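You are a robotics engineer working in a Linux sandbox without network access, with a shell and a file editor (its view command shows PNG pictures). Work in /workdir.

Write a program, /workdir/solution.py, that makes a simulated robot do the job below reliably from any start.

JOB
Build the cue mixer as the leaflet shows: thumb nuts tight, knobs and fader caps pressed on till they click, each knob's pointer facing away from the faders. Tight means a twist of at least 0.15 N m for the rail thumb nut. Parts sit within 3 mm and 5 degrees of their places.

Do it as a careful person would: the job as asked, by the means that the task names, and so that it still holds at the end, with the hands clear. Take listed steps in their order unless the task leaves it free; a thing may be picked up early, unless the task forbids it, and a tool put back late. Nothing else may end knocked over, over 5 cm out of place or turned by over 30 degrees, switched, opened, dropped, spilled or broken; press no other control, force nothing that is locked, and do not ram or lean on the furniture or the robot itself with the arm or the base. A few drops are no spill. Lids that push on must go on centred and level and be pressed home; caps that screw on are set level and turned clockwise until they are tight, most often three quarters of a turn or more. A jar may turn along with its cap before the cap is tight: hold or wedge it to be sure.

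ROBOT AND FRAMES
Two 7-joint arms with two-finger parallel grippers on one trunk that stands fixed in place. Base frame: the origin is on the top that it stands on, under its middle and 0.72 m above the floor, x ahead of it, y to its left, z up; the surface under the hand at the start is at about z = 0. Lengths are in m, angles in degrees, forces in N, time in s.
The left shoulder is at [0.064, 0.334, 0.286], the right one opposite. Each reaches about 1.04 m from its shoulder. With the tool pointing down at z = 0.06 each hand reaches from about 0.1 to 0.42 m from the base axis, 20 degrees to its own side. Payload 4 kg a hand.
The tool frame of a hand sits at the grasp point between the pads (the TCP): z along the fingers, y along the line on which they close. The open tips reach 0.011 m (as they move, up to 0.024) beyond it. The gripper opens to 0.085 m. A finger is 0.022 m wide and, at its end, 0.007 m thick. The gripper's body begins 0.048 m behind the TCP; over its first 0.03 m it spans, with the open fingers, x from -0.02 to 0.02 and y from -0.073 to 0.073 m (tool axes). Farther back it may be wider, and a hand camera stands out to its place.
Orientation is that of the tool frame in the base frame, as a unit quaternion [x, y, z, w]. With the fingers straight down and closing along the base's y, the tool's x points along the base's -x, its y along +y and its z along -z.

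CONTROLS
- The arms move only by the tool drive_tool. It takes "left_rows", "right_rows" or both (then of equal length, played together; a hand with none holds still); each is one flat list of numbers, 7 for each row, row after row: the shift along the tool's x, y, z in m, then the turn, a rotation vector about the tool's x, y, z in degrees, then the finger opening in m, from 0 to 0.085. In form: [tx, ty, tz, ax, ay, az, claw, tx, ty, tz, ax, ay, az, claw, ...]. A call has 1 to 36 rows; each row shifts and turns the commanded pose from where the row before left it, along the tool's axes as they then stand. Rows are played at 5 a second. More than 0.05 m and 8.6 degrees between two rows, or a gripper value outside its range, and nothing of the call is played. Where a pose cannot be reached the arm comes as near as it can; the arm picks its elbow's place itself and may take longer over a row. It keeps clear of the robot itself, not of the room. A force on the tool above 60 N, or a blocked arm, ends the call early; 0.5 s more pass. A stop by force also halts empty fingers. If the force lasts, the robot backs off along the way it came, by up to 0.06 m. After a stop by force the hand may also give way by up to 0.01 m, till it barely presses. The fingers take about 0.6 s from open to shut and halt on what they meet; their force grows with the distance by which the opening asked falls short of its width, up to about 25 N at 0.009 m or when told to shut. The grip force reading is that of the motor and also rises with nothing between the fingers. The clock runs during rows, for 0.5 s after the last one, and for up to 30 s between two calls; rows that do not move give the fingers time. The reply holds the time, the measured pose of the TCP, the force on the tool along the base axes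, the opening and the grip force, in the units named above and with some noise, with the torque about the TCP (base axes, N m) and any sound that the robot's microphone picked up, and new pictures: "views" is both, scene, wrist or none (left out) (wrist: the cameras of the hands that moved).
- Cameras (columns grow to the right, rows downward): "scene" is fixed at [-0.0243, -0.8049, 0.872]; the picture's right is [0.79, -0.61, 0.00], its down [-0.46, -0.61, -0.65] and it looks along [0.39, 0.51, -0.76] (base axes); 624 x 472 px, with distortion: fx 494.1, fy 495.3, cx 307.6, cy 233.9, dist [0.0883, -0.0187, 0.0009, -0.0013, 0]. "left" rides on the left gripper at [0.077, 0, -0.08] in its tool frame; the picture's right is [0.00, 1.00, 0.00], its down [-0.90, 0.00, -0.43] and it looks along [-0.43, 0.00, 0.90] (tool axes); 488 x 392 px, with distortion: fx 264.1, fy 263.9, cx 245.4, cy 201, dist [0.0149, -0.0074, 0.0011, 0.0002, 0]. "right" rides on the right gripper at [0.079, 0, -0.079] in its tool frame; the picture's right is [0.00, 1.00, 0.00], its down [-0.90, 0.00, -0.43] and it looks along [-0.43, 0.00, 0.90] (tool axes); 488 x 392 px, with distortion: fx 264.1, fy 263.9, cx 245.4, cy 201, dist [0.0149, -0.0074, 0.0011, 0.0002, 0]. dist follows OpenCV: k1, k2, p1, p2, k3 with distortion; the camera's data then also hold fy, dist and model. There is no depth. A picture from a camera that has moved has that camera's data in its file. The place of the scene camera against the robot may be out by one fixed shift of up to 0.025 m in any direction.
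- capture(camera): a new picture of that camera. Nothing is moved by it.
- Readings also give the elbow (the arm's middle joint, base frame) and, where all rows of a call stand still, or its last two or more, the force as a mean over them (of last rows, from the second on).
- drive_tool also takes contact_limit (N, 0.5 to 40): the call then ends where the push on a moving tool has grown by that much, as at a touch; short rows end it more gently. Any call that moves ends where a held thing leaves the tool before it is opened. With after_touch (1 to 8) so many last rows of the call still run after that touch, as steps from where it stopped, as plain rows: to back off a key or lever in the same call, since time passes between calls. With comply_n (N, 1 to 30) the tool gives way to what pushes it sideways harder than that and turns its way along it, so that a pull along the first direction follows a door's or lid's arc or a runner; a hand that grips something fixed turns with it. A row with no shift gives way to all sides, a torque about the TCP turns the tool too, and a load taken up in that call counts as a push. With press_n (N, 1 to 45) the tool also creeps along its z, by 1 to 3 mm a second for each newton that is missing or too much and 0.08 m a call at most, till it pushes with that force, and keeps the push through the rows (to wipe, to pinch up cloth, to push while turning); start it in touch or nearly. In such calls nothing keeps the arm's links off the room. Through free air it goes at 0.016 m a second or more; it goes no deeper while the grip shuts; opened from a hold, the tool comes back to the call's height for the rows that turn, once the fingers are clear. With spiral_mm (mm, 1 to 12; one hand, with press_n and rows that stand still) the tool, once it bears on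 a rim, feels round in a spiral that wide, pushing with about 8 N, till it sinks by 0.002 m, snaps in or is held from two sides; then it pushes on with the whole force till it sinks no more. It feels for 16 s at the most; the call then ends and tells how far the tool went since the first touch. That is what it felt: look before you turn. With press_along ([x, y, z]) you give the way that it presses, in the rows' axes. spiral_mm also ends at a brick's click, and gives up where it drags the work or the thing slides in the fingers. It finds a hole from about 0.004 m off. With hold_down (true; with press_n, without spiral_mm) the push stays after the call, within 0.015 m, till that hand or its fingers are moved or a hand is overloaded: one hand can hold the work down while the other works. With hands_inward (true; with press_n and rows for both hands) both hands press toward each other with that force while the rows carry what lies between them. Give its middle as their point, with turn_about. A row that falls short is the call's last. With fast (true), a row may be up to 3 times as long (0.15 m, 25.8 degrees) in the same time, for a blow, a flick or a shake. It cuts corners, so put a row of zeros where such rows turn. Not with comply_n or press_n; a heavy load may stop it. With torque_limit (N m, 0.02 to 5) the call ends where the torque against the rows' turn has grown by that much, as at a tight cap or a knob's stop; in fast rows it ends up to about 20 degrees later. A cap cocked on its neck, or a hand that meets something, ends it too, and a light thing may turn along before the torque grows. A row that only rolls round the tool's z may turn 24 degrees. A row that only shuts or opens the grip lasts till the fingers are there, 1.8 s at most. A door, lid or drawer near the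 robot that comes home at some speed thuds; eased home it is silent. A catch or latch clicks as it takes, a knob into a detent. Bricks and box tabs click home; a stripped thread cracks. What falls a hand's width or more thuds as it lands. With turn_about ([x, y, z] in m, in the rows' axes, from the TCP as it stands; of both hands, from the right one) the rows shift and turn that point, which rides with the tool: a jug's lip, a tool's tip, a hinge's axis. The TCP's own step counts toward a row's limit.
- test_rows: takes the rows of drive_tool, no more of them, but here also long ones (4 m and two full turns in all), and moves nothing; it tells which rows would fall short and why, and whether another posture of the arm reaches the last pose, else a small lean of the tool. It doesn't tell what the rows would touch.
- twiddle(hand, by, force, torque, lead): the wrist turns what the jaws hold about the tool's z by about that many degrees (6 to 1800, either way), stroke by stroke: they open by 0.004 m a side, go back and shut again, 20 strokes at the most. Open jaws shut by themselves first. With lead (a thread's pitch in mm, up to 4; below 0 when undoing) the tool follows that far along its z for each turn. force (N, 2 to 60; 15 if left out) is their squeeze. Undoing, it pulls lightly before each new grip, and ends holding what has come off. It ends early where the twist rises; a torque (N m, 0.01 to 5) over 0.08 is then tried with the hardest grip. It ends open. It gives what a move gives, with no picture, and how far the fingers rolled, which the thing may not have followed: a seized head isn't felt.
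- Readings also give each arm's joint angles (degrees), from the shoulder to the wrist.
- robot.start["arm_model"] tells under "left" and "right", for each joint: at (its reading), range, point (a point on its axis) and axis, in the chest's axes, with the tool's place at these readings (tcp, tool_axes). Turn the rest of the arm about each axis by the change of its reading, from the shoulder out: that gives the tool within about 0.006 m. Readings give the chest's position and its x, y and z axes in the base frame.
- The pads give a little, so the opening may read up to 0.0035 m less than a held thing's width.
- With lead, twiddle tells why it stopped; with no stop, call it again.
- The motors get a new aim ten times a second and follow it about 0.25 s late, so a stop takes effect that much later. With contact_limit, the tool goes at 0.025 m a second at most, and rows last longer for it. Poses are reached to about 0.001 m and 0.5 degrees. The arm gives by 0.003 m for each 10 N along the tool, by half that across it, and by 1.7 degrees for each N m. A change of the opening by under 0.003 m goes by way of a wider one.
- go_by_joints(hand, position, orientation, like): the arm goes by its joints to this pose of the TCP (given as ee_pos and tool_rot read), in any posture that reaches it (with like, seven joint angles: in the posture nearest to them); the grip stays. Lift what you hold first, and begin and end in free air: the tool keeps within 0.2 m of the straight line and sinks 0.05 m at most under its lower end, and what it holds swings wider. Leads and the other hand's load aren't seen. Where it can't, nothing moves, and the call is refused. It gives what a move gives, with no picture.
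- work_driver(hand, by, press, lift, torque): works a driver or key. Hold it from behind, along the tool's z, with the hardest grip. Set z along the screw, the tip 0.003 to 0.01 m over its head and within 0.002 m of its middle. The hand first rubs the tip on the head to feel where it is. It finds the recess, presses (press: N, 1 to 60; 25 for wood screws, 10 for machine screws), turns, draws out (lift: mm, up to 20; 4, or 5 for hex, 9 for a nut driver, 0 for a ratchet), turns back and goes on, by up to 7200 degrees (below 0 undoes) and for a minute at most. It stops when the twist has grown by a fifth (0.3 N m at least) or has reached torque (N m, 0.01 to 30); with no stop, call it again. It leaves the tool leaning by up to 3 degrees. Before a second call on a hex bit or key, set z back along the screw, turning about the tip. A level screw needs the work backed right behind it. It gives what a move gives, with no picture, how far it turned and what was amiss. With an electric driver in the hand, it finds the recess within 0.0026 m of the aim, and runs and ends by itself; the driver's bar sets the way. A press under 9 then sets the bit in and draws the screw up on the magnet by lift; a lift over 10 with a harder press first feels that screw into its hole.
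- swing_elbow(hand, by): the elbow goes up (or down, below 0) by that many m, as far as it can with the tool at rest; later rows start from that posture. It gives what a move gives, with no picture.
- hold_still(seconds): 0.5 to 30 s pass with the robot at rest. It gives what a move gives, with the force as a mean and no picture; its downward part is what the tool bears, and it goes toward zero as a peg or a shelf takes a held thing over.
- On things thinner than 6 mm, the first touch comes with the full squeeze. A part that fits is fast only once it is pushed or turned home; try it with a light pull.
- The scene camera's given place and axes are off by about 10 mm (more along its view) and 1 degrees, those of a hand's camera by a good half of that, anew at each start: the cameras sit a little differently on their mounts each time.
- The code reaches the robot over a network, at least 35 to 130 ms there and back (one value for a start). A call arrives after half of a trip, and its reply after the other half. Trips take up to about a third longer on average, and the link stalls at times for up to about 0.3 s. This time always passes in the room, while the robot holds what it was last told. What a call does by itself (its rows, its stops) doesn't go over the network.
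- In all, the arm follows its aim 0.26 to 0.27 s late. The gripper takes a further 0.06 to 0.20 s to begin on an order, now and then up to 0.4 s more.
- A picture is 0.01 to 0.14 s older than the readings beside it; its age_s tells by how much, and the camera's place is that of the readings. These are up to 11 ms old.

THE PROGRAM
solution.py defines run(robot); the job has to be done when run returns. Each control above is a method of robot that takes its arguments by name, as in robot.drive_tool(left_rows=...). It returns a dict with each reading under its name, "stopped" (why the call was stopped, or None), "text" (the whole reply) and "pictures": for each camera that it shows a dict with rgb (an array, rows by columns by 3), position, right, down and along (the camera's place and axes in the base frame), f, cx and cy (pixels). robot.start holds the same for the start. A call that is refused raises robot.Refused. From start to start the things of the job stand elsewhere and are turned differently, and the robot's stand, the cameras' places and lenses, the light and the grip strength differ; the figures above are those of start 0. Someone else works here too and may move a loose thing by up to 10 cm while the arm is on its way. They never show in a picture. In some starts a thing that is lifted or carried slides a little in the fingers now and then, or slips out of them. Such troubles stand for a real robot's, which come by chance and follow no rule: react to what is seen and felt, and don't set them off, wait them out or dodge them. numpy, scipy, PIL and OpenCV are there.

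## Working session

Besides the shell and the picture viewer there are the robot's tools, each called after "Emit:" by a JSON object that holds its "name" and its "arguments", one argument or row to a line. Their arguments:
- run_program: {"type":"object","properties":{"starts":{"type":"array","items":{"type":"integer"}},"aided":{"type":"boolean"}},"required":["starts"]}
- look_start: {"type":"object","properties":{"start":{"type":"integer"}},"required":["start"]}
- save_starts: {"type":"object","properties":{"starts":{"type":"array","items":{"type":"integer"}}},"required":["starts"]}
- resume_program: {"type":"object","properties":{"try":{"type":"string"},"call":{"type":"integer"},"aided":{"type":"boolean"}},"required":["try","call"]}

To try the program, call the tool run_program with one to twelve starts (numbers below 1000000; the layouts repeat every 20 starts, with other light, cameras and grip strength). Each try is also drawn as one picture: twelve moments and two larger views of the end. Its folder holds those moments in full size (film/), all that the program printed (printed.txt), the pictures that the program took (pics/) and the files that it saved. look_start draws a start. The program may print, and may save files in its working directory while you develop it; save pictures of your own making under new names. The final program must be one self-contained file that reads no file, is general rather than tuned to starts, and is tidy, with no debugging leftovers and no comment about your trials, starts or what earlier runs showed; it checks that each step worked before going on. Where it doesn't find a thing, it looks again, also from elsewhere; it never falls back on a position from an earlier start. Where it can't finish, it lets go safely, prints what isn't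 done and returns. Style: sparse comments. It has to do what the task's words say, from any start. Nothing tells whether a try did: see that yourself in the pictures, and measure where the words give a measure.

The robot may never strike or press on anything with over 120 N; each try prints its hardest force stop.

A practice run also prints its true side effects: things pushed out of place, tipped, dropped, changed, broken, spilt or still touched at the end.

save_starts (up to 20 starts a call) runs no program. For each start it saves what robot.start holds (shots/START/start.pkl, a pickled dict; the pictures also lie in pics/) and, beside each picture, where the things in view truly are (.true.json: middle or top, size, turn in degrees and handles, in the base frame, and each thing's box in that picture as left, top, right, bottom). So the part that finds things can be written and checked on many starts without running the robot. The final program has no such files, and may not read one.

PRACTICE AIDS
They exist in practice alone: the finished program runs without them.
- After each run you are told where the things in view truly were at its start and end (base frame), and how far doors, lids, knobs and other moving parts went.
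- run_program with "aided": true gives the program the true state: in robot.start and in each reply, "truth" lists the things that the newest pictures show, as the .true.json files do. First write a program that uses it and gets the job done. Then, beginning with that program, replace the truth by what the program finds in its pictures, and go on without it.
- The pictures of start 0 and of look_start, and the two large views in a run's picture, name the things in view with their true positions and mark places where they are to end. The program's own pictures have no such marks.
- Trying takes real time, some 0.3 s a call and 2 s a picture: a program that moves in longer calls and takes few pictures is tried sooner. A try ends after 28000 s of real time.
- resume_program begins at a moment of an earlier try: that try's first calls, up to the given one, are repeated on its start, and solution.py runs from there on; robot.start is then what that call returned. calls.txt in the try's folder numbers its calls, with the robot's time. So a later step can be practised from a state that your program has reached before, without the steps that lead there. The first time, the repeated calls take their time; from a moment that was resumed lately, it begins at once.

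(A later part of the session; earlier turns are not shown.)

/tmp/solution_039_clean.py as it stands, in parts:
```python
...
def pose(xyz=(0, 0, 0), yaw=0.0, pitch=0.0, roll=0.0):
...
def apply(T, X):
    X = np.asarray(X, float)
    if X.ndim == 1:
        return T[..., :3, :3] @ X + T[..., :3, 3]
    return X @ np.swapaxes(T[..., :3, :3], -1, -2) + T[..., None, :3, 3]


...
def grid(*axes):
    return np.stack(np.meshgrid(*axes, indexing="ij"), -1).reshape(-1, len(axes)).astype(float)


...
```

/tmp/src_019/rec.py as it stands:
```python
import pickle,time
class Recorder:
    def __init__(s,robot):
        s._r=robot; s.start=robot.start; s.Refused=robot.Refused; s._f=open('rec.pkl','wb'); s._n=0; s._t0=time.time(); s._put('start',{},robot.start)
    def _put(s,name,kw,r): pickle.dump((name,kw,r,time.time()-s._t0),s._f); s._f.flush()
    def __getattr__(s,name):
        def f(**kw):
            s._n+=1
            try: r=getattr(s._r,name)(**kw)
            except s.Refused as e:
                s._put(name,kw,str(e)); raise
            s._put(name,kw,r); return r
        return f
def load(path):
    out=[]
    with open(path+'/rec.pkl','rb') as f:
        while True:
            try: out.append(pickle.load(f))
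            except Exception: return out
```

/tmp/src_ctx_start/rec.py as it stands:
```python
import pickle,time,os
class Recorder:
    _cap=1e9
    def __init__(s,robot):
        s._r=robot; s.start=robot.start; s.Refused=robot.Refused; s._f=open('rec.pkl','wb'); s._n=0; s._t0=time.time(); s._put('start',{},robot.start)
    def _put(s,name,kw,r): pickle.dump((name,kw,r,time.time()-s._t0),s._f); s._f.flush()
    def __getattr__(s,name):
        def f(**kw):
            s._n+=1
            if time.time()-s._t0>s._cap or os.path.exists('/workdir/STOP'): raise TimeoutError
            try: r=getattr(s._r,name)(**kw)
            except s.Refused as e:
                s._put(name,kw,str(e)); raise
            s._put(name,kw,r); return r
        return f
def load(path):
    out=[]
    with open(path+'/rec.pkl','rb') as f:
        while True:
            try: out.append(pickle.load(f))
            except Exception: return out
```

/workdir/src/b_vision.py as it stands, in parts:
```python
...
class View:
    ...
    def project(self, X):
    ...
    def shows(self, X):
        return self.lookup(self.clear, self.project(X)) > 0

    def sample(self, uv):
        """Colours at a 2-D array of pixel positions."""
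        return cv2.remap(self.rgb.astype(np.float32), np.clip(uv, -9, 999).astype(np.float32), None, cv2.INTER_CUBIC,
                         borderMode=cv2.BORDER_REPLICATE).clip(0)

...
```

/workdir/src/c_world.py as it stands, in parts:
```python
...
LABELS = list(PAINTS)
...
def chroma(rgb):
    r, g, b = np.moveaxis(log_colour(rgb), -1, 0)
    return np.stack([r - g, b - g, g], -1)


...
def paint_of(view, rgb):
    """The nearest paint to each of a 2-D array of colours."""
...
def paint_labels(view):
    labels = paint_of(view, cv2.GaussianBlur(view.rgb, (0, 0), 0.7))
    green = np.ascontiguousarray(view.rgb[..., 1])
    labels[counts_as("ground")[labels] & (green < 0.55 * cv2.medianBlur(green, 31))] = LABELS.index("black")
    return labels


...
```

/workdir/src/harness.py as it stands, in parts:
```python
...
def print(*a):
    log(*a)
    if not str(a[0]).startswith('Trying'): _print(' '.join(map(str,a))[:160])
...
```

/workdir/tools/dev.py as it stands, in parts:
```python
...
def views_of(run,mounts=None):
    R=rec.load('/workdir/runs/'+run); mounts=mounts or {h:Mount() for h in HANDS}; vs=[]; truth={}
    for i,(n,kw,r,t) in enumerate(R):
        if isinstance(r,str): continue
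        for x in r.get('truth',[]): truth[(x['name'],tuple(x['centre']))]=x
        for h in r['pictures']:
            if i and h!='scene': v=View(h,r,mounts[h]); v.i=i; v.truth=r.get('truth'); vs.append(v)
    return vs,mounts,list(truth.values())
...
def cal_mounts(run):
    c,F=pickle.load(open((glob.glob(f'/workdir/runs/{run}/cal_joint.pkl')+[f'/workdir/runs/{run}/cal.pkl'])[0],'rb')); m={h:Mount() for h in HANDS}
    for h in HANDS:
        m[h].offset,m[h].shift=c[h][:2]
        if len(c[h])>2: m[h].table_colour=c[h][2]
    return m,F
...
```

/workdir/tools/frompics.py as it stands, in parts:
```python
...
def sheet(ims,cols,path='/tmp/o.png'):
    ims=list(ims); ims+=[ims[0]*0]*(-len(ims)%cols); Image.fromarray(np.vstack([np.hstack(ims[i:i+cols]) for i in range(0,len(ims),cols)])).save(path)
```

```bash
cd /workdir && ls runs/041_start122 | head -20; ls runs/041_start122/pics | wc -l; cat tools/dev.py; cat tools/frompics.py; cat src/harness.py
```

```text
cal.pkl
calls.txt
events.pkl
film
film.png
insp.pkl
log.txt
pics
printed.txt
rec.pkl
solution.py
state309.pkl
state333.pkl
state357.pkl
state374.pkl
state59.pkl
1002
import sys,glob,time,pickle; sys.path.insert(0,'/workdir/src'); sys.path.insert(0,'/workdir/tools')
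import rec
from sh import grid as mont
for f in sorted(glob.glob('/workdir/src/[a-z]_*.py')): exec(compile(open(f).read(),f,'exec'))
np.set_printoptions(precision=2,suppress=True,linewidth=200)
def views_of(run,mounts=None):
    R=rec.load('/workdir/runs/'+run); mounts=mounts or {h:Mount() for h in HANDS}; vs=[]; truth={}
    for i,(n,kw,r,t) in enumerate(R):
        if isinstance(r,str): continue
        for x in r.get('truth',[]): truth[(x['name'],tuple(x['centre']))]=x
        for h in r['pictures']:
            if i and h!='scene': v=View(h,r,mounts[h]); v.i=i; v.truth=r.get('truth'); vs.append(v)
    return vs,mounts,list(truth.values())
def old_views(run,mounts):
    vs=[]
    for i,(n,h,d) in enumerate(pickle.load(open(f'/workdir/runs/{run}/shots.pkl','rb'))): v=View(h,d,mounts[h]); v.i=i; v.name=n; vs.append(v)
    return vs
def crop(v,X,half,out=240,shape=None,T=None,g=.75,text=''):
    c=v.project(np.array(X,float)); s=out/(2*half*v.scale(np.array(X,float)))
    M=np.array([[s,0,out/2-s*c[0]],[0,s,out/2-s*c[1]]]); im=cv2.warpAffine((255*(v.rgb/255.)**g).astype(np.uint8),M,(out,out),flags=cv2.INTER_CUBIC)
    if shape is not None:
        for u in shape.edges(v,T)[1]: cv2.circle(im,tuple(np.clip(M@np.r_[u,1],-999,9999).round().astype(int).tolist()),1,(0,255,255),-1)
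    cv2.putText(im,text,(2,12),0,.42,(255,0,255),1)
    return im
def cal_mounts(run):
    c,F=pickle.load(open((glob.glob(f'/workdir/runs/{run}/cal_joint.pkl')+[f'/workdir/runs/{run}/cal.pkl'])[0],'rb')); m={h:Mount() for h in HANDS}
    for h in HANDS:
        m[h].offset,m[h].shift=c[h][:2]
        if len(c[h])>2: m[h].table_colour=c[h][2]
    return m,F
COL=dict(red=(220,0,0),blue=(0,60,255),black=(0,0,0),orange=(255,120,0),brass=(170,140,0),cream=(255,230,150),green=(0,170,0),yellow=(255,230,0),grey=(120,120,140),steel=(0,200,200))
TC={'vocal strip':'cream','guitar strip':'green','drum strip':'yellow','master strip':'grey','clamp rail':'steel','rail thumb nut':'brass'}
def tcol(n): return TC.get(n) or dict(vocal='red',guitar='blue',drum='black',master='orange',mixer='')[n.split()[0]]
def draw_world(W):
    im=np.full(Mosaic.SIZE+(3,),255,np.uint8); im[W.top]=(230,200,230); im[W.table]=(215,225,215); im[Mosaic.cell(W.obstacles().points)]=(150,150,150); im[W.boards]=(220,190,150)
    for t in W.things: im[Mosaic.cell(t.points())]=COL[t.colour]
    return cv2.resize(im[::-1,::-1],None,fx=1.7,fy=1.7,interpolation=cv2.INTER_NEAREST)
def check_stock(W,tr):
    from collections import Counter
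    c=Counter(t.colour for t in W.things); want=dict(red=3,blue=3,black=3,orange=1,brass=4,cream=1,green=1,yellow=1,grey=1,steel=2)
    out=[f'{k}:{c[k]}/{n}' for k,n in want.items() if c[k]!=n]
    for x in tr:
        if 'frame' in x['name']: continue
        P=np.array(x['centre'])*1000; L=[t for t in W.things if t.colour==tcol(x['name'])]
        if not L: continue
        t=min(L,key=lambda t:norm(t.middle-P)); e=t.middle-P
        dy=wrap(azimuth(t.T[:3,0])-x['yaw']) if t.kind is STRIP else 0
        if norm(e)>(3 if t.kind else 9) or abs(dy)>3: out.append(f"{x['name']} off {e.round()} dyaw {dy:.0f} tilt {angle_between(t.T[:3,2],UP):.0f}/{x['tilt']}")
    return out

def insp(run):
    m,F=cal_mounts(run); vs,m,tr=views_of(run,m); out=[]
    for k,c,T,a,b,cert in pickle.load(open(f'/workdir/runs/{run}/insp.pkl','rb')):
        V=[v for v in vs if a<v.i<=b]; L=[x for x in tr if 'frame' not in x['name'] and tcol(x['name'])==c and norm(np.array(x['centre'])*1000-T[:3,3])<25]
        out.append(dict(kind=k,colour=c,T=T,views=V,truth=L[0] if L else None,run=run,a=a))
    return out,vs,F,tr
KN={k.name:k for k in (STRIP,RAIL,NUT,KNOB,CAP)}
def events(run):
    out=[]; f=open(f'/workdir/runs/{run}/events.pkl','rb')
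    while True:
        try: out.append(pickle.load(f))
        except Exception: return out
def holds(run):
    """pick events that led to an insert, with the views after closing and at hover"""
    m,F=cal_mounts(run); vs,m,tr=views_of(run,m); E=events(run); out=[]
    for a,b in zip(E,E[1:]):
        if a['tag']=='pick' and b['tag']=='insert':
            v0=[v for v in vs if a['n']<v.i<=b['n']]; v1=[v for v in vs if b['n']<v.i<=b['n']+4 and v.opening>8 and norm(v.tool[:2,3]-a['target'][:2,3])<30]
            if v0 and v1: out.append(dict(a,v0=v0[-1],v1=v1[0],frame=b['frame'],slot=b['slot'],run=run))
    return out
def dataset(path):
    D=pickle.load(open(path,'rb'))
    for d in D:
        V=[]
        for x in d['views']:
            v=View.__new__(View); v.__dict__.update(x); v.mount=Mount(); v.mount.__dict__.update(x['mount']); v.clear=np.unpackbits(v.clear)[:v.rgb[...,0].size].reshape(v.rgb.shape[:2]); V.append(v)
        d['views']=V
    return D
def world_of(path):
    d,M,*_=pickle.load(open(path,'rb')); W=World()
    for s,(T,done) in zip(W.slots,d.pop('slots')): s.T,s.done=T,done
    for t in d.pop('things'):
        th=Thing(None,None,None); th.__dict__.update(t,kind=KN.get(t['kind'])); W.things.append(th)
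    W.__dict__.update(d); return W
def states(run): return sorted((int(f.split('state')[-1][:-4]),f) for f in glob.glob(f'/workdir/runs/{run}/state*.pkl'))
import json,os
from PIL import Image
def pic_views(run,calrun,lo=1,hi=10**6):
    m,F=cal_mounts(calrun); vs,m,tr=views_of(calrun,m)
    cam={h:next(inv(v.tool)@shifted(v.reported,-m[h].shift) for v in vs if v.hand==h) for h in HANDS}
    out=[]
    for f in sorted(glob.glob(f'/workdir/runs/{run}/pics/*.json'),key=lambda f:int(os.path.basename(f).split('_')[0])):
        n,h=os.path.basename(f)[:-5].split('_')
        if not lo<=int(n)<=hi: continue
        p=json.load(open(f)); p['rgb']=np.array(Image.open(f[:-4]+'png').convert('RGB'))
        Rp=pose(1000*np.array(p['position'])); Rp[:3,:3]=Rotation.from_matrix(np.transpose([p['right'],p['down'],p['along']])).as_matrix()
        T=shifted(Rp,-m[h].shift)@inv(cam[h])
        v=View(h,{'pictures':{h:p},h+'_ee_pos':T[:3,3]/1000,h+'_tool_rot':Rotation.from_matrix(T[:3,:3]).as_quat(),h+'_opening':.022},m[h]); v.i=int(n); out.append(v)
    return out,F
def sheet(ims,cols,path='/tmp/o.png'):
    ims=list(ims); ims+=[ims[0]*0]*(-len(ims)%cols); Image.fromarray(np.vstack([np.hstack(ims[i:i+cols]) for i in range(0,len(ims),cols)])).save(path)
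import sys,glob,time,pickle,os,traceback
os.environ['OMP_NUM_THREADS']='1'; os.environ['OPENBLAS_NUM_THREADS']='1'
from rec import Recorder
for f in sorted(glob.glob('/workdir/src/[a-z]_*.py')): exec(compile(open(f).read(),f,'exec'))
cv2.setNumThreads(1)
np.set_printoptions(precision=2,suppress=True,linewidth=250)
LOG=open('log.txt','w'); REC=None; T0=time.time()
import builtins
def log(*a): builtins.print(f'[{REC._n}]',*a,file=LOG,flush=True)
KN={k.name:k for k in (STRIP,RAIL,NUT,KNOB,CAP)}
def dump(b):
    W=b.world; d=dict(W.__dict__); d['things']=[dict(t.__dict__,kind=t.kind and t.kind.name) for t in W.things]; d['slots']=[(s.T,s.done) for s in W.slots]; d.pop('fixed')
    pickle.dump((d,{h:m.__dict__ for h,m in b.arms.mounts.items()},b.arms.claw,b.arms.parked,b.arms.hand),open(f'state{REC._n}.pkl','wb'))
def restore(b,path):
    d,M,b.arms.claw,b.arms.parked,b.arms.hand=pickle.load(open(path,'rb')); W=b.world
    for s,(T,done) in zip(W.slots,d.pop('slots')): s.T,s.done=T,done; s.latched=done and s.kind in (KNOB,CAP)
    for t in d.pop('things'):
        th=Thing(None,None,None); th.__dict__.update(t,kind=KN.get(t['kind'])); W.things.append(th)
    W.__dict__.update(d); b.surveys=1
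    for h in HANDS: b.arms.mounts[h].__dict__.update(M[h])
EV=open('events.pkl','wb')
def event(tag,**k): pickle.dump(dict(k,tag=tag,n=REC._n),EV); EV.flush()
def hook(cls,name,before=None,after=None):
    f=getattr(cls,name)
    def g(self,*a,**k):
        n=REC._n; x=before(self,*a,**k) if before else None
        try: r=f(self,*a,**k)
        except Setback as e: log('  !',name,type(e).__name__,e); raise
        if after: after(self,r,n,x,*a,**k)
        return r
    setattr(cls,name,g)
def tilt(T): return int(angle_between(T[:3,2],UP).round())
INSP=[]
def _insp(b,r,n,x,t,*a,**k):
    INSP.append((x[0],t.colour,x[1],n,REC._n,t.certainty)); pickle.dump(INSP,open('insp.pkl','wb')); log('inspect',t.colour,r,t.kind and t.kind.name,t.middle.round(),tilt(t.T))
def _pick(b,t,m): log('pick',m.hand,'lean',180-tilt(m.grip),'open',round(m.opening-m.width),'to',m.target[:3,3].round()); event('pick',kind=t.kind.name,colour=t.colour,T=t.T,grip=m.grip,target=m.target,hand=m.hand)
def _ready(b,*a):
    pickle.dump(({h:(m.offset,m.shift,m.table_colour) for h,m in b.arms.mounts.items()},b.world.frame),open('cal.pkl','wb')); log('ready',b.world.frame[:2,3],len(b.world.things)); dump(b)
def _fit(b,r,n,x,s): log('DONE' if s.done else 'FAILED',s,b.arms.reply['time_s'],'real',round(time.time()-T0)); dump(b)
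hook(Builder,'inspect',lambda b,t,*a,**k:(t.kind and t.kind.name,t.T.copy()),_insp)
hook(Builder,'grip',_pick); hook(Builder,'get_ready',None,_ready); hook(Builder,'fit',None,_fit)
hook(Builder,'insert',lambda b,s:event('insert',slot=s.T,frame=b.world.frame))
for nm in ('set_down','search_near','survey','free_hand','make_room','move_frame'): hook(Builder,nm,lambda b,*a,nm=nm,**k:log(nm))
hook(Builder,'take_part'); hook(Screwing,'screw_down',lambda s:log('screw_down'),lambda s,r,*a:log('tight',r))
def _hold(b,r,n,G):
    D=G@inv(b.arms.move.grip); t=b.arms.held; event('hold',kind=t.kind.name,colour=t.colour,grip=G,after=b.arms.move.grip,frame=b.world.frame)
    if not r or norm(D[:3,3])>.1 or abs(azimuth(D[:3,0]))>1: log('hold',r,D[:3,3].round(1),azimuth(D[:3,0]).round(1),tilt(D))
hook(Builder,'check_hold',lambda b:b.arms.move.grip.copy(),_hold)
hook(Builder,'push_home',None,lambda b,r,n,x,s:log('push',r,'calls',REC._n-n,'h %.1f'%b.height()))
hook(Builder,'comes_off',None,lambda b,r,n,x:r or log('STUCK'))
hook(World,'find_on_mixer',lambda w,*a:len(w.things),lambda w,r,n,x,*a:log('on_mixer',[apply(inv(w.frame),t.middle).round() for t in w.things[x:]]))
hook(Builder,'look_at_mixer',lambda b,*a,**k:event('mixer',frame=b.world.frame),lambda b,*a,**k:log('mixer',b.world.frame[:2,3],azimuth(b.world.frame[:3,0]).round(2)))
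_sits=sits_right
def sits_right(slot,views,frame,deg):
    r=_sits(slot,views,frame,deg); g=frame@slot.T; T,q=refine(slot.kind.shape,TINTS[slot.colour],views,g,(2,2,1.5,1.5),(3,3,3,.3,.3,.3))
    if slot.kind is KNOB: T=aligned_pointer(slot.colour,views,T)[0]
    event('sits',slot=str(slot),ok=r,q=q,D=inv(g)@T)
    if not r: log('DOUBT',deg,slot,round(q,2),(inv(g)@T)[:3,3],turn_between(T,g).round(1))
    return r
def start(robot):
    global REC
    REC=Recorder(robot); return Builder(REC)
def usage():
    import resource; print('real',round(time.time()-T0),'cpu',round(time.process_time()),'MB',resource.getrusage(0).ru_maxrss//1000)
_job=run; _print=print
def print(*a):
    log(*a)
    if not str(a[0]).startswith('Trying'): _print(' '.join(map(str,a))[:160])
def full(robot,cap=65):
    global REC
    REC=Recorder(robot); REC._cap=cap*60
    try: _job(REC)
    except Exception: log(traceback.format_exc()); _print(traceback.format_exc()[-300:])
    usage()
```

```bash
cd /workdir && sed -n 300,338p src/c_world.py; cat > /tmp/d122.py <<'E'
exec(open('/workdir/tools/dev.py').read()); exec(open('/workdir/tools/frompics.py').read())
run='041_start122'
m,F=cal_mounts(run); vs,m,tr=views_of(run,m)
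print({h:m[h].table_colour for h in m})
print([ (x['name'],x['centre'],x['yaw']) for x in tr if 'strip' in x['name']][:8])
V=[v for v in vs if v.i<=36]
print([(v.i,v.hand) for v in vs if v.i<60])
sel=[v for v in vs if 374<v.i<=388]+[v for v in vs if 282<v.i<=298]
print([(v.i,v.hand) for v in sel])
PAL=np.uint8([(120,160,120),(200,150,90),(130,130,170),(0,0,0),(255,240,170),(255,255,255),(0,200,0),(255,230,0),(255,120,0),(220,0,0),(0,0,255)])
ims=[]
for v in [sel[0],sel[3],sel[-5],sel[-1]]:
    ims+= [v.rgb,PAL[paint_labels(v)]]
sheet(ims,4)
E
python3 /tmp/d122.py
```

```text
                score, T = judge(kind, colour, views, T)
                if score > best[0]:
                    best = (score, kind, T)
        if best[0] > enough:
            break
    if best[0] < 0.2:
        return best
    score, T = right_way_round(best[1], colour, views, best[2])
    T = settled(best[1], T)
    return score, best[1], aligned_pointer(colour, views, T)[0] if best[1] is KNOB else T


def pose_in_hand(thing, view, T):
    """The pose of a held part that may have slid in the fingers, or None if it does not show there."""
    kind, best = thing.kind, (0.45 + 0.35 * (thing.kind is KNOB), None)
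    free = (0.1, 0.3, 4, 0.1, 0.1, 0.1) if kind.small else (1.5, 0.4, 4, 0.3, 4, 0.5)
    for drop in np.arange(-1.5, 10, 1.5):
        S, quality = refine(kind.shape, TINTS[thing.colour], [view], shifted(T, -drop * UP),
                            (2, 2, 1.5) if kind.small else (5, 3, 2, 1.5, 1.5), free, view.tool)
        if kind is KNOB:
            S, stripe = aligned_pointer(thing.colour, [view], S)
            quality = (quality + stripe) * (stripe > 0.3)
        slide = S[:3, 3] - T[:3, 3]
        best = max(best, (quality - 0.015 * norm(slide), T if kind is RAIL and slide[2] > 2 else S), key=lambda fit: fit[0])
    return best[1]


def sits_right(slot, views, frame, degrees):
    shape, goal = slot.kind.shape, frame @ slot.T
    T, quality = refine(shape, TINTS[slot.colour], views, goal, (2, 2, 1.5, 1.5), (3, 3, 3, 0.3, 0.3, 0.3))
    if slot.kind is KNOB:
        T = aligned_pointer(slot.colour, views, T)[0]
    there = quality * colour_match(shape, slot.colour, views, T) > (0.52 if slot.kind is RAIL else 0.27)
    off = norm(apply(T - goal, shape.hull), axis=1).max()
    return there and off < (3 if slot.kind.small else 4) and turn_between(T, goal) < degrees


def settled(kind, T):
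    """The pose without the small errors that resting flat on the table or a board rules out."""
{'left': array([ 0.  , -0.14,  5.19], dtype=float32), 'right': array([ 0.02, -0.15,  5.28], dtype=float32)}
[('vocal strip', [0.37, -0.024, 0.031], -90.0), ('guitar strip', [0.282, 0.218, 0.022], 141.0), ('drum strip', [0.589, -0.284, 0.022], 114.0), ('master strip', [0.294, -0.119, 0.031], -76.0), ('vocal strip', [0.37, -0.025, 0.099], -90.0), ('vocal strip', [0.244, -0.336, 0.099], -1.0), ('vocal strip', [0.244, -0.336, 0.06], -1.0), ('vocal strip', [0.244, -0.336, 0.061], -1.0)]
[(5, 'left'), (7, 'left'), (9, 'left'), (11, 'left'), (13, 'left'), (15, 'left'), (17, 'left'), (19, 'left'), (21, 'right'), (23, 'right'), (25, 'right'), (27, 'right'), (29, 'right'), (31, 'right'), (33, 'right'), (35, 'right'), (37, 'right'), (39, 'right'), (41, 'right'), (43, 'right'), (45, 'right'), (49, 'left'), (51, 'left'), (53, 'left'), (55, 'left'), (59, 'left')]
[(376, 'right'), (378, 'right'), (380, 'right'), (384, 'left'), (386, 'left'), (388, 'left'), (284, 'left'), (286, 'left'), (288, 'left'), (294, 'left'), (296, 'left'), (298, 'left')]
```

View /tmp/o.png

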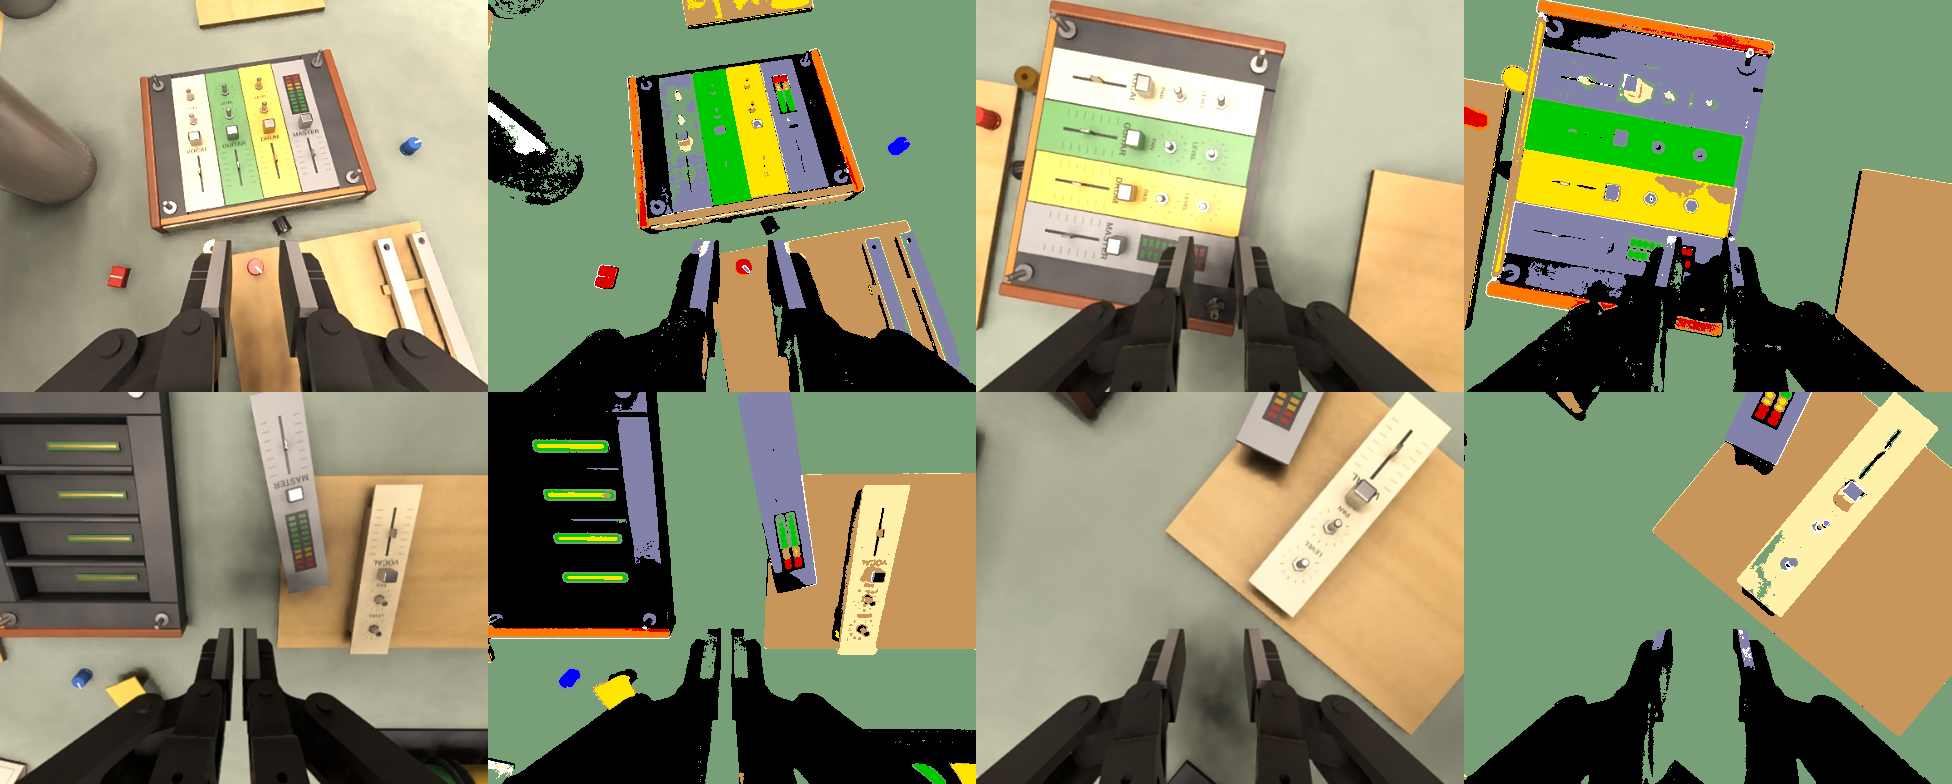

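```bash
cd /workdir && cat > /tmp/d122b.py <<'E'
exec(open('/workdir/tools/dev.py').read()); exec(open('/workdir/tools/frompics.py').read())
run='041_start122'
m,F=cal_mounts(run); vs,m,tr=views_of(run,m)
T=pose([370,-24,31],-90)
X=apply(T,grid([-15,15],np.arange(-80,81,10),[6.7]))
PAL=np.uint8([(120,160,120),(200,150,90),(130,130,170),(0,0,0),(255,240,170),(255,255,255),(0,200,0),(255,230,0),(255,120,0),(220,0,0),(0,0,255)])
ims=[]
from collections import Counter
for v in vs:
    if v.i<299 and v.shows(X).mean()>.7:
        c=v.sample(v.project(X)); print(v.i,v.hand,np.median(c,0).round(),np.median(chroma(c)-v.mount.table_colour,0),Counter(LABELS[i] for i in paint_of(v,c[None])[0]).most_common(3))
        if len(ims)<12: ims+=[v.rgb]
T=pose([244,-336,34],0)
X=apply(T,grid([-15,15],np.arange(-80,81,10),[6.7]))
print()
for v in vs:
    if 310<v.i<450 and v.shows(X).mean()>.7:
        c=v.sample(v.project(X)); print(v.i,v.hand,np.median(c,0).round(),np.median(chroma(c)-v.mount.table_colour,0),Counter(LABELS[i] for i in paint_of(v,c[None])[0]).most_common(3))
sheet(ims[:8],4)
E
python3 /tmp/d122b.py; grep -n "def log_colour" -A4 src/*.py; grep -n "TINTS" src/b_vision.py | head -3; sed -n '/^TINTS/,/}/p' src/b_vision.py; nproc; free -g | head -2
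```

```text
src/b_vision.py:79:def log_colour(rgb):
src/b_vision.py-80-    return np.log(rgb.astype(np.float32) + 10)
src/b_vision.py-81-
src/b_vision.py-82-
src/b_vision.py-83-# ---------------------------------------------------------------- shapes of the things
86:TINTS = {"red": (1, -0.8, -0.2), "orange": (1, -0.6, -0.4), "blue": (-0.8, -0.2, 1), "black": (-0.5, -0.4, 0.3),
307:        T, quality = refine(shape, TINTS["wood"], [view], shifted(guess, by), (9, 6, 4, 3, 2, 1.5), (30, 30, 15, 1, 1, 5))
324:        found += [(score, view, T) for score, T in search(FRAME_TRIM, TINTS["wood"], [view], centres, turns, 8, 2)]
TINTS = {"red": (1, -0.8, -0.2), "orange": (1, -0.6, -0.4), "blue": (-0.8, -0.2, 1), "black": (-0.5, -0.4, 0.3),
         "brass": (0.6, 0.5, -1.2), "cream": (1.0, -0.6, 0.5), "green": (-1.6, 1.9, -0.3), "yellow": (0.3, 1, -1.2),
         "grey": (-0.2, -1.6, 2.1), "steel": (-0.5, -0.8, 1.7), "wood": (1.2, -0.6, -0.6), "paper": (1.5, -1.6, 0.6)}
2
               total        used        free      shared  buff/cache   available
Mem:               3           0           2           0           0           3Traceback (most recent call last):
  File "/tmp/d122b.py", line 11, in <module>
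    c=v.sample(v.project(X)); print(v.i,v.hand,np.median(c,0).round(),np.median(chroma(c)-v.mount.table_colour,0),Counter(LABELS[i] for i in paint_of(v,c[None])[0]).most_common(3))
  File "/workdir/src/b_vision.py", line 65, in sample
    return cv2.remap(self.rgb.astype(np.float32), np.clip(uv, -9, 999).astype(np.float32), None, cv2.INTER_CUBIC,
           ~~~~~~~~~^^^^^^^^^^^^^^^^^^^^^^^^^^^^^^^^^^^^^^^^^^^^^^^^^^^^^^^^^^^^^^^^^^^^^^^^^^^^^^^^^^^^^^^^^^^^^
                     borderMode=cv2.BORDER_REPLICATE).clip(0)
                     ^^^^^^^^^^^^^^^^^^^^^^^^^^^^^^^^
cv2.error: OpenCV(4.12.0) /io/opencv/modules/imgproc/src/imgwarp.cpp:1821: error: (-215:Assertion failed) ((map1.type() == CV_32FC2 || map1.type() == CV_16SC2) && map2.empty()) || (map1.type() == CV_32FC1 && map2.type() == CV_32FC1) in function 'remap'
```

View /tmp/o.png

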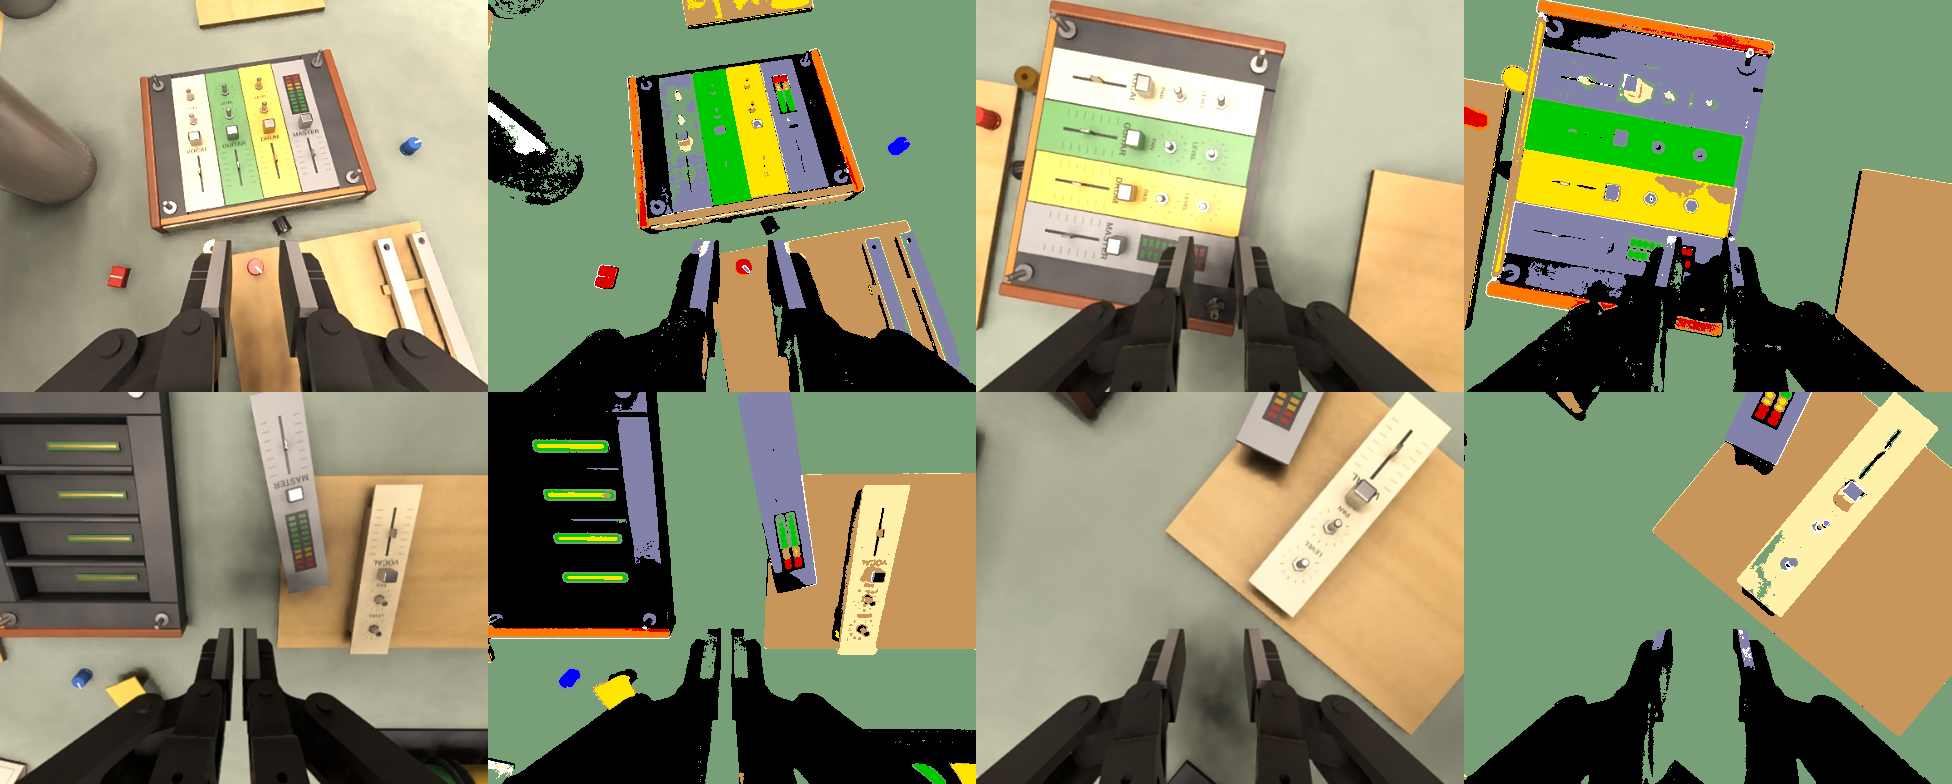

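```bash
cd /workdir && sed -i 's/c=v.sample(v.project(X))/c=v.sample(v.project(X)[None])[0]/' /tmp/d122b.py && python3 /tmp/d122b.py
```

```text
9 left [255. 255. 221.] [0.   0.01 0.39] [('table', 30), ('cream', 4)]
29 right [255. 255. 232.] [-0.02  0.06  0.3 ] [('table', 27), ('grey', 7)]
31 right [255. 255. 218.] [-0.02 -0.    0.3 ] [('table', 34)]
88 left [255. 255. 218.] [ 0.   -0.01  0.39] [('table', 26), ('cream', 8)]
90 left [255. 253. 220.] [0.01 0.   0.38] [('table', 27), ('cream', 7)]
106 right [255. 255. 238.] [-0.02  0.08  0.3 ] [('grey', 19), ('table', 15)]
108 right [255. 255. 222.] [-0.02  0.01  0.3 ] [('table', 25), ('grey', 8), ('cream', 1)]
254 right [254. 226. 180.] [ 0.09 -0.08  0.18] [('cream', 25), ('black', 6), ('table', 2)]
256 right [255. 255. 211.] [-0.02 -0.04  0.3 ] [('table', 32), ('cream', 2)]
258 right [255. 255. 253.] [-0.02  0.14  0.3 ] [('grey', 33), ('paper', 1)]
278 left [255. 255. 220.] [ 0.   -0.    0.39] [('table', 26), ('cream', 8)]
280 left [243. 233. 195.] [ 0.04 -0.03  0.3 ] [('cream', 21), ('table', 13)]
284 left [255. 255. 220.] [ 0.   -0.    0.39] [('table', 24), ('cream', 10)]
286 left [221. 192. 150.] [ 0.13 -0.1   0.11] [('cream', 32), ('board', 2)]
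288 left [255. 253. 210.] [ 0.01 -0.04  0.38] [('cream', 25), ('table', 8), ('board', 1)]
294 left [249. 240. 201.] [ 0.04 -0.04  0.33] [('cream', 33), ('grey', 1)]
296 left [254. 232. 184.] [ 0.09 -0.08  0.3 ] [('cream', 31), ('board', 3)]
298 left [255. 247. 207.] [ 0.03 -0.04  0.36] [('cream', 33), ('table', 1)]

329 left [184. 160. 124.] [ 0.13 -0.09 -0.06] [('board', 18), ('cream', 16)]
361 right [254. 232. 183.] [ 0.06 -0.07  0.21] [('cream', 34)]
376 right [255. 255. 237.] [-0.02  0.07  0.3 ] [('table', 19), ('grey', 15)]
378 right [255. 254. 212.] [-0.02 -0.03  0.29] [('table', 23), ('cream', 9), ('board', 2)]
380 right [255. 255. 255.] [-0.02  0.15  0.3 ] [('grey', 34)]
384 left [255. 255. 252.] [0.   0.13 0.39] [('grey', 33), ('table', 1)]
386 left [244. 240. 207.] [ 0.01 -0.    0.33] [('table', 29), ('cream', 5)]
388 left [255. 255. 226.] [0.   0.02 0.39] [('table', 31), ('cream', 2), ('paper', 1)]
390 left [255. 255. 235.] [-0.    0.06  0.39] [('table', 17), ('grey', 17)]
394 left [255. 251. 215.] [ 0.01 -0.01  0.37] [('cream', 18), ('table', 16)]
398 left [255. 255. 221.] [0.   0.   0.39] [('table', 27), ('cream', 7)]
419 left [238. 235. 203.] [ 0.01 -0.    0.31] [('table', 29), ('cream', 5)]
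421 left [255. 255. 235.] [-0.    0.06  0.39] [('grey', 18), ('table', 16)]
423 left [255. 255. 221.] [0.   0.   0.39] [('table', 29), ('cream', 5)]
440 left [238. 234. 201.] [ 0.01 -0.01  0.31] [('table', 28), ('cream', 6)]
442 left [255. 255. 221.] [0.   0.   0.39] [('table', 28), ('cream', 5), ('paper', 1)]
444 left [255. 255. 236.] [0.   0.06 0.39] [('grey', 21), ('table', 13)]
446 left [255. 255. 228.] [0.   0.03 0.39] [('table', 27), ('grey', 6), ('cream', 1)]
448 left [255. 255. 220.] [ 0.   -0.    0.39] [('table', 22), ('cream', 11), ('paper', 1)]
```

View /tmp/o.png

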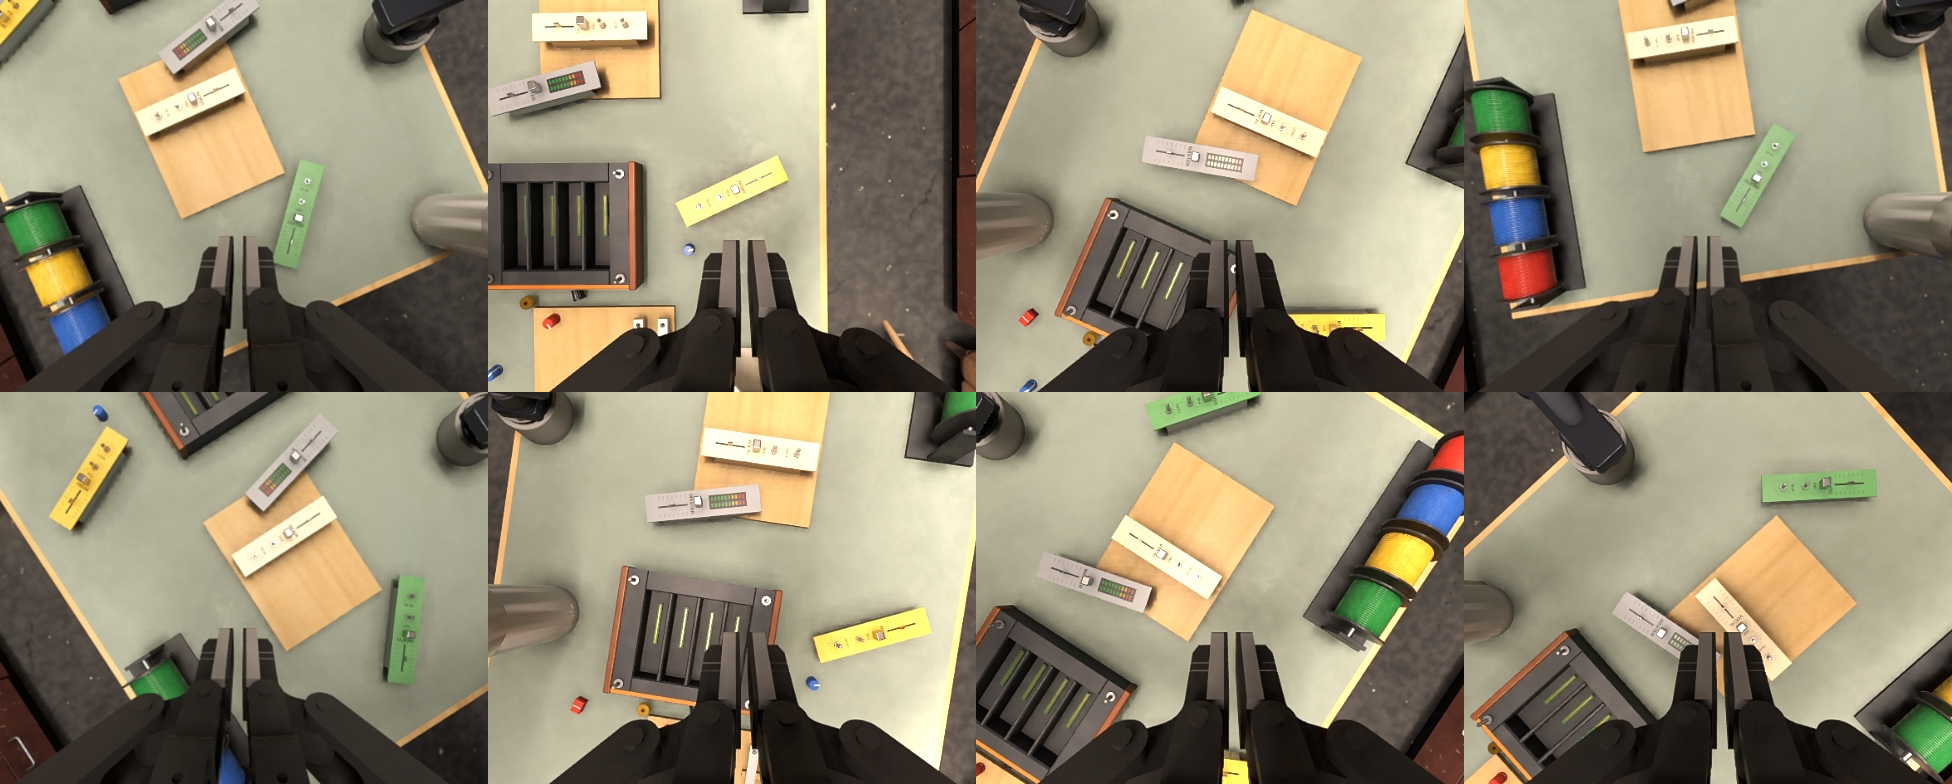

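```bash
cd /workdir && cat src/rec.py && ls runs/*/rec.pkl | wc -l && ls runs/*/cal.pkl | sed 's/.*start//; s/\/.*//' | sort -nu | tr '\n' ' ' && sed -n 1,82p src/b_vision.py && cat tools/calall.py && cat tools/ed.py && grep -n "counts_as\|share_showing\|\.share(" src/*.py | cut -c1-170
```

```text
import pickle,time,os
class Recorder:
    _cap=1e9
    def __init__(s,robot):
        s._r=robot; s.start=robot.start; s.Refused=robot.Refused; s._f=open('rec.pkl','wb'); s._n=0; s._t0=time.time(); s._put('start',{},robot.start)
    def _put(s,name,kw,r): pickle.dump((name,kw,r,time.time()-s._t0),s._f); s._f.flush()
    def __getattr__(s,name):
        def f(**kw):
            s._n+=1
            if time.time()-s._t0>s._cap or os.path.exists('/workdir/STOP'): raise TimeoutError
            try: r=getattr(s._r,name)(**kw)
            except s.Refused as e:
                s._put(name,kw,str(e)); raise
            s._put(name,kw,r); return r
        return f
def load(path):
    out=[]
    with open(path+'/rec.pkl','rb') as f:
        while True:
            try: out.append(pickle.load(f))
            except Exception: return out
86
15 21 22 25 36 41 42 43 44 45 46 47 48 49 50 51 52 53 54 55 56 57 58 59 60 61 62 63 64 65 66 67 68 69 70 71 72 73 74 75 76 77 78 79 80 81 83 84 85 86 88 89 93 94 96 97 98 99 102 111 112 113 114 115 116 117 118 119 122 128 131 

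# ---------------------------------------------------------------- pictures

class Mount:
    """Correction of a hand camera's reported pose, and the colour in which it shows the table."""

    def __init__(self):
        self.shift = np.zeros(3)
        self.offset = np.zeros(6)
        self.table_colour = np.zeros(3)


class View:
    def __init__(self, hand, reply, mount):
        pic = reply["pictures"][hand]
        self.hand, self.mount, self.rgb = hand, mount, np.ascontiguousarray(pic["rgb"], np.uint8)
        self.focal, self.middle = np.array([pic["f"], pic.get("fy", pic["f"])]), np.array([pic["cx"], pic["cy"]])
        self.dist = np.array(pic.get("dist", np.zeros(5)), float)
        self.size = np.array(self.rgb.shape[1::-1])
        self.reported = pose(1000 * np.array(pic["position"]))
        self.reported[:3, :3] = Rotation.from_matrix(np.transpose([pic["right"], pic["down"], pic["along"]])).as_matrix()
        self.tool, self.opening = tool_reading(reply, hand), 1000 * reply[hand + "_opening"]
        self.update()

    def place(self):
        self.T = nudged(shifted(self.reported, -self.mount.shift), self.mount.offset)
        self.eye = self.T[:3, 3]

    def update(self):
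        """Applies the mount's correction and masks the gripper."""
        self.place()
        clear = np.zeros(self.rgb.shape[:2], np.uint8)
        clear[3:-3, 3:-3] = 1
        for box in gripper_boxes(self.opening)[:8]:
            self.blank(clear, apply(self.tool, corners(*box)), 2 if self.mount.offset.any() else 24)
        self.clear = clear

    def blank(self, mask, X, border):
        if ((X - self.eye) @ self.T[:3, 2]).min() > 5:
            hull = cv2.convexHull(np.clip(self.project(X), -5000, 5000).round().astype(np.int32))
            cv2.fillConvexPoly(mask, hull, 0)
            cv2.polylines(mask, [hull], True, 0, 2 * border + 1)

    def project(self, X):
        Y = (X - self.eye) @ self.T[:3, :3]
        depth = np.maximum(Y[..., 2], 1e-3)
        x, y = Y[..., 0] / depth, Y[..., 1] / depth
        a, b = np.clip(x, -1.1, 1.1), np.clip(y, -1.1, 1.1)
        r = a * a + b * b
        k1, k2, p1, p2, k3 = self.dist
        gain = 1 + r * (k1 + r * (k2 + r * k3))
        bent = [x * gain + 2 * p1 * a * b + p2 * (r + 2 * a * a), y * gain + p1 * (r + 2 * b * b) + 2 * p2 * a * b]
        return np.stack(bent, -1) * self.focal + self.middle

    def lookup(self, image, uv):
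        at = np.clip(uv, 0, self.size - 1).round().astype(int)
        return image[at[..., 1], at[..., 0]]

    def shows(self, X):
        return self.lookup(self.clear, self.project(X)) > 0

    def sample(self, uv):
        """Colours at a 2-D array of pixel positions."""
        return cv2.remap(self.rgb.astype(np.float32), np.clip(uv, -9, 999).astype(np.float32), None, cv2.INTER_CUBIC,
                         borderMode=cv2.BORDER_REPLICATE).clip(0)

    def scale(self, X):
        """Pixels for each mm at a point."""
        return self.focal[0] / max((X - self.eye) @ self.T[:3, 2], 30.0)


def tool_reading(reply, hand):
    T = pose(1000 * np.array(reply[hand + "_ee_pos"]))
    T[:3, :3] = Rotation.from_quat(reply[hand + "_tool_rot"]).as_matrix()
    return T


def log_colour(rgb):
    return np.log(rgb.astype(np.float32) + 10)


import os; os.environ['OMP_NUM_THREADS']='1'; os.environ['OPENBLAS_NUM_THREADS']='1'
import sys; sys.path.insert(0,'/workdir/tools')
from dev import *
cv2.setNumThreads(1)
from multiprocessing import Pool
def head(run):
    n=int(open(f'/workdir/runs/{run}/log.txt').read().split('] ready')[0].split('[')[-1]); f=open(f'/workdir/runs/{run}/rec.pkl','rb'); m={h:Mount() for h in HANDS}; V=[]; tr=None
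    for i in range(n+1):
        r=pickle.load(f)[2]
        if isinstance(r,str): continue
        tr=next((x for x in r.get('truth',[]) if 'frame' in x['name']),tr)
        V+=[View(h,r,m[h]) for h in r['pictures'] if i and h!='scene']
    return V,m,tr
def one(run):
    try: V,m,tr=head(run)
    except Exception as e: return None
    t=time.process_time(); O,C=V[:-10],V[-10:]; F0=find_frame(BARE_FRAME,O)
    if F0 is None: return run+' NOT FOUND'
    F1=calibrate(O,F0); F=calibrate(V,F1); m0,Fo=cal_mounts(run)
    q=[sorted(round(refine(BARE_FRAME,TINTS['wood'],[v],F,(1.5,),(.01,)*6)[1],2) for v in C if v.hand==h) for h in HANDS]
    P=np.array(tr['centre'][:2])*1000 if tr else Fo[:2,3]
    return f"{run} e0 {norm(F0[:2,3]-P):.0f} e1 {norm(F1[:2,3]-P):.0f} e {norm(F[:2,3]-P):.1f} dm {max(abs(m[h].offset-m0[h].offset).max() for h in HANDS):.2f} R {refit_frame(C,F,(1.5,),.1)[0]:.2f} q {q[0][::2]} {q[1][::2]} {time.process_time()-t:.0f}s"
if __name__=='__main__':
    runs={r.split('start')[1]:r for r in sorted(os.listdir('/workdir/runs')) if os.path.exists(f'/workdir/runs/{r}/cal.pkl') and int(r[:3])>=int(sys.argv[1])}
    with Pool(2) as p:
        for x in p.imap(one,list(runs.values())):
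            if x: print(x,flush=True)
A,B,C,D,E,F=['/workdir/src/'+n+'.py' for n in 'a_geom b_vision c_world d_plan e_arms f_job'.split()]
def sub(f,a,b):
    s=open(f).read(); assert a in s,(f,a); open(f,'w').write(s.replace(a,b))
def between(f,a,b,new):
    s=open(f).read(); i=s.index(a); j=s.index(b,i) if b else len(s); open(f,'w').write(s[:i]+new+s[j:])
src/c_world.py:48:    labels[counts_as("ground")[labels] & (green < 0.55 * cv2.medianBlur(green, 31))] = LABELS.index("black")
src/c_world.py:52:def counts_as(colour):
src/c_world.py:56:def share_showing(colour, views, X):
src/c_world.py:57:    hits = [counts_as(colour)[paint_of(v, v.sample(v.project(X)[None]))[0]][v.shows(X)] for v in views]
src/c_world.py:95:        return np.r_[False, counts_as(colour)][found].sum(0).astype(np.float32) / np.maximum(seen, 1), seen
src/c_world.py:181:    return max(frame @ pose(yaw=[0, 180]), key=lambda T: share_showing("orange", views, apply(T, stripe)))
src/c_world.py:236:    return min(1.0, share_showing(colour, views, apply(T, inner)) / 0.5)
src/c_world.py:249:        quality *= np.interp(share_showing(colour, views, apply(T, panel)), [0, 0.4], [0.6, 1])
src/c_world.py:252:        quality *= 1.0 if kind.small else share_showing("any", views, apply(T, 0.8 * shape.solid[::7])) ** 2
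src/c_world.py:455:        table, seen = mosaic.share("table", 0)
src/c_world.py:462:        wood = ndimage.binary_opening((mosaic.share("board", BOARD)[0] > 0.5) & self.top)
src/c_world.py:492:            paper, seen = mosaic.share("print", z)
src/c_world.py:493:            evidence.append(np.sqrt(seen) * (1.3 * paper - 0.3 - mosaic.share("table", z)[0]))
src/c_world.py:523:                        if colour != thing.colour and share_showing(colour, views, ring(thing.middle, 6)) > 0.2]
src/c_world.py:540:                share = mosaic.share(colour if own_colour else "any", 30)[0] * self.top
src/c_world.py:566:        allowed &= ndimage.uniform_filter(mosaic.share("ground", 9)[0], 15) > 0.25
src/c_world.py:569:            share, seen = mosaic.share(colour, z)
```

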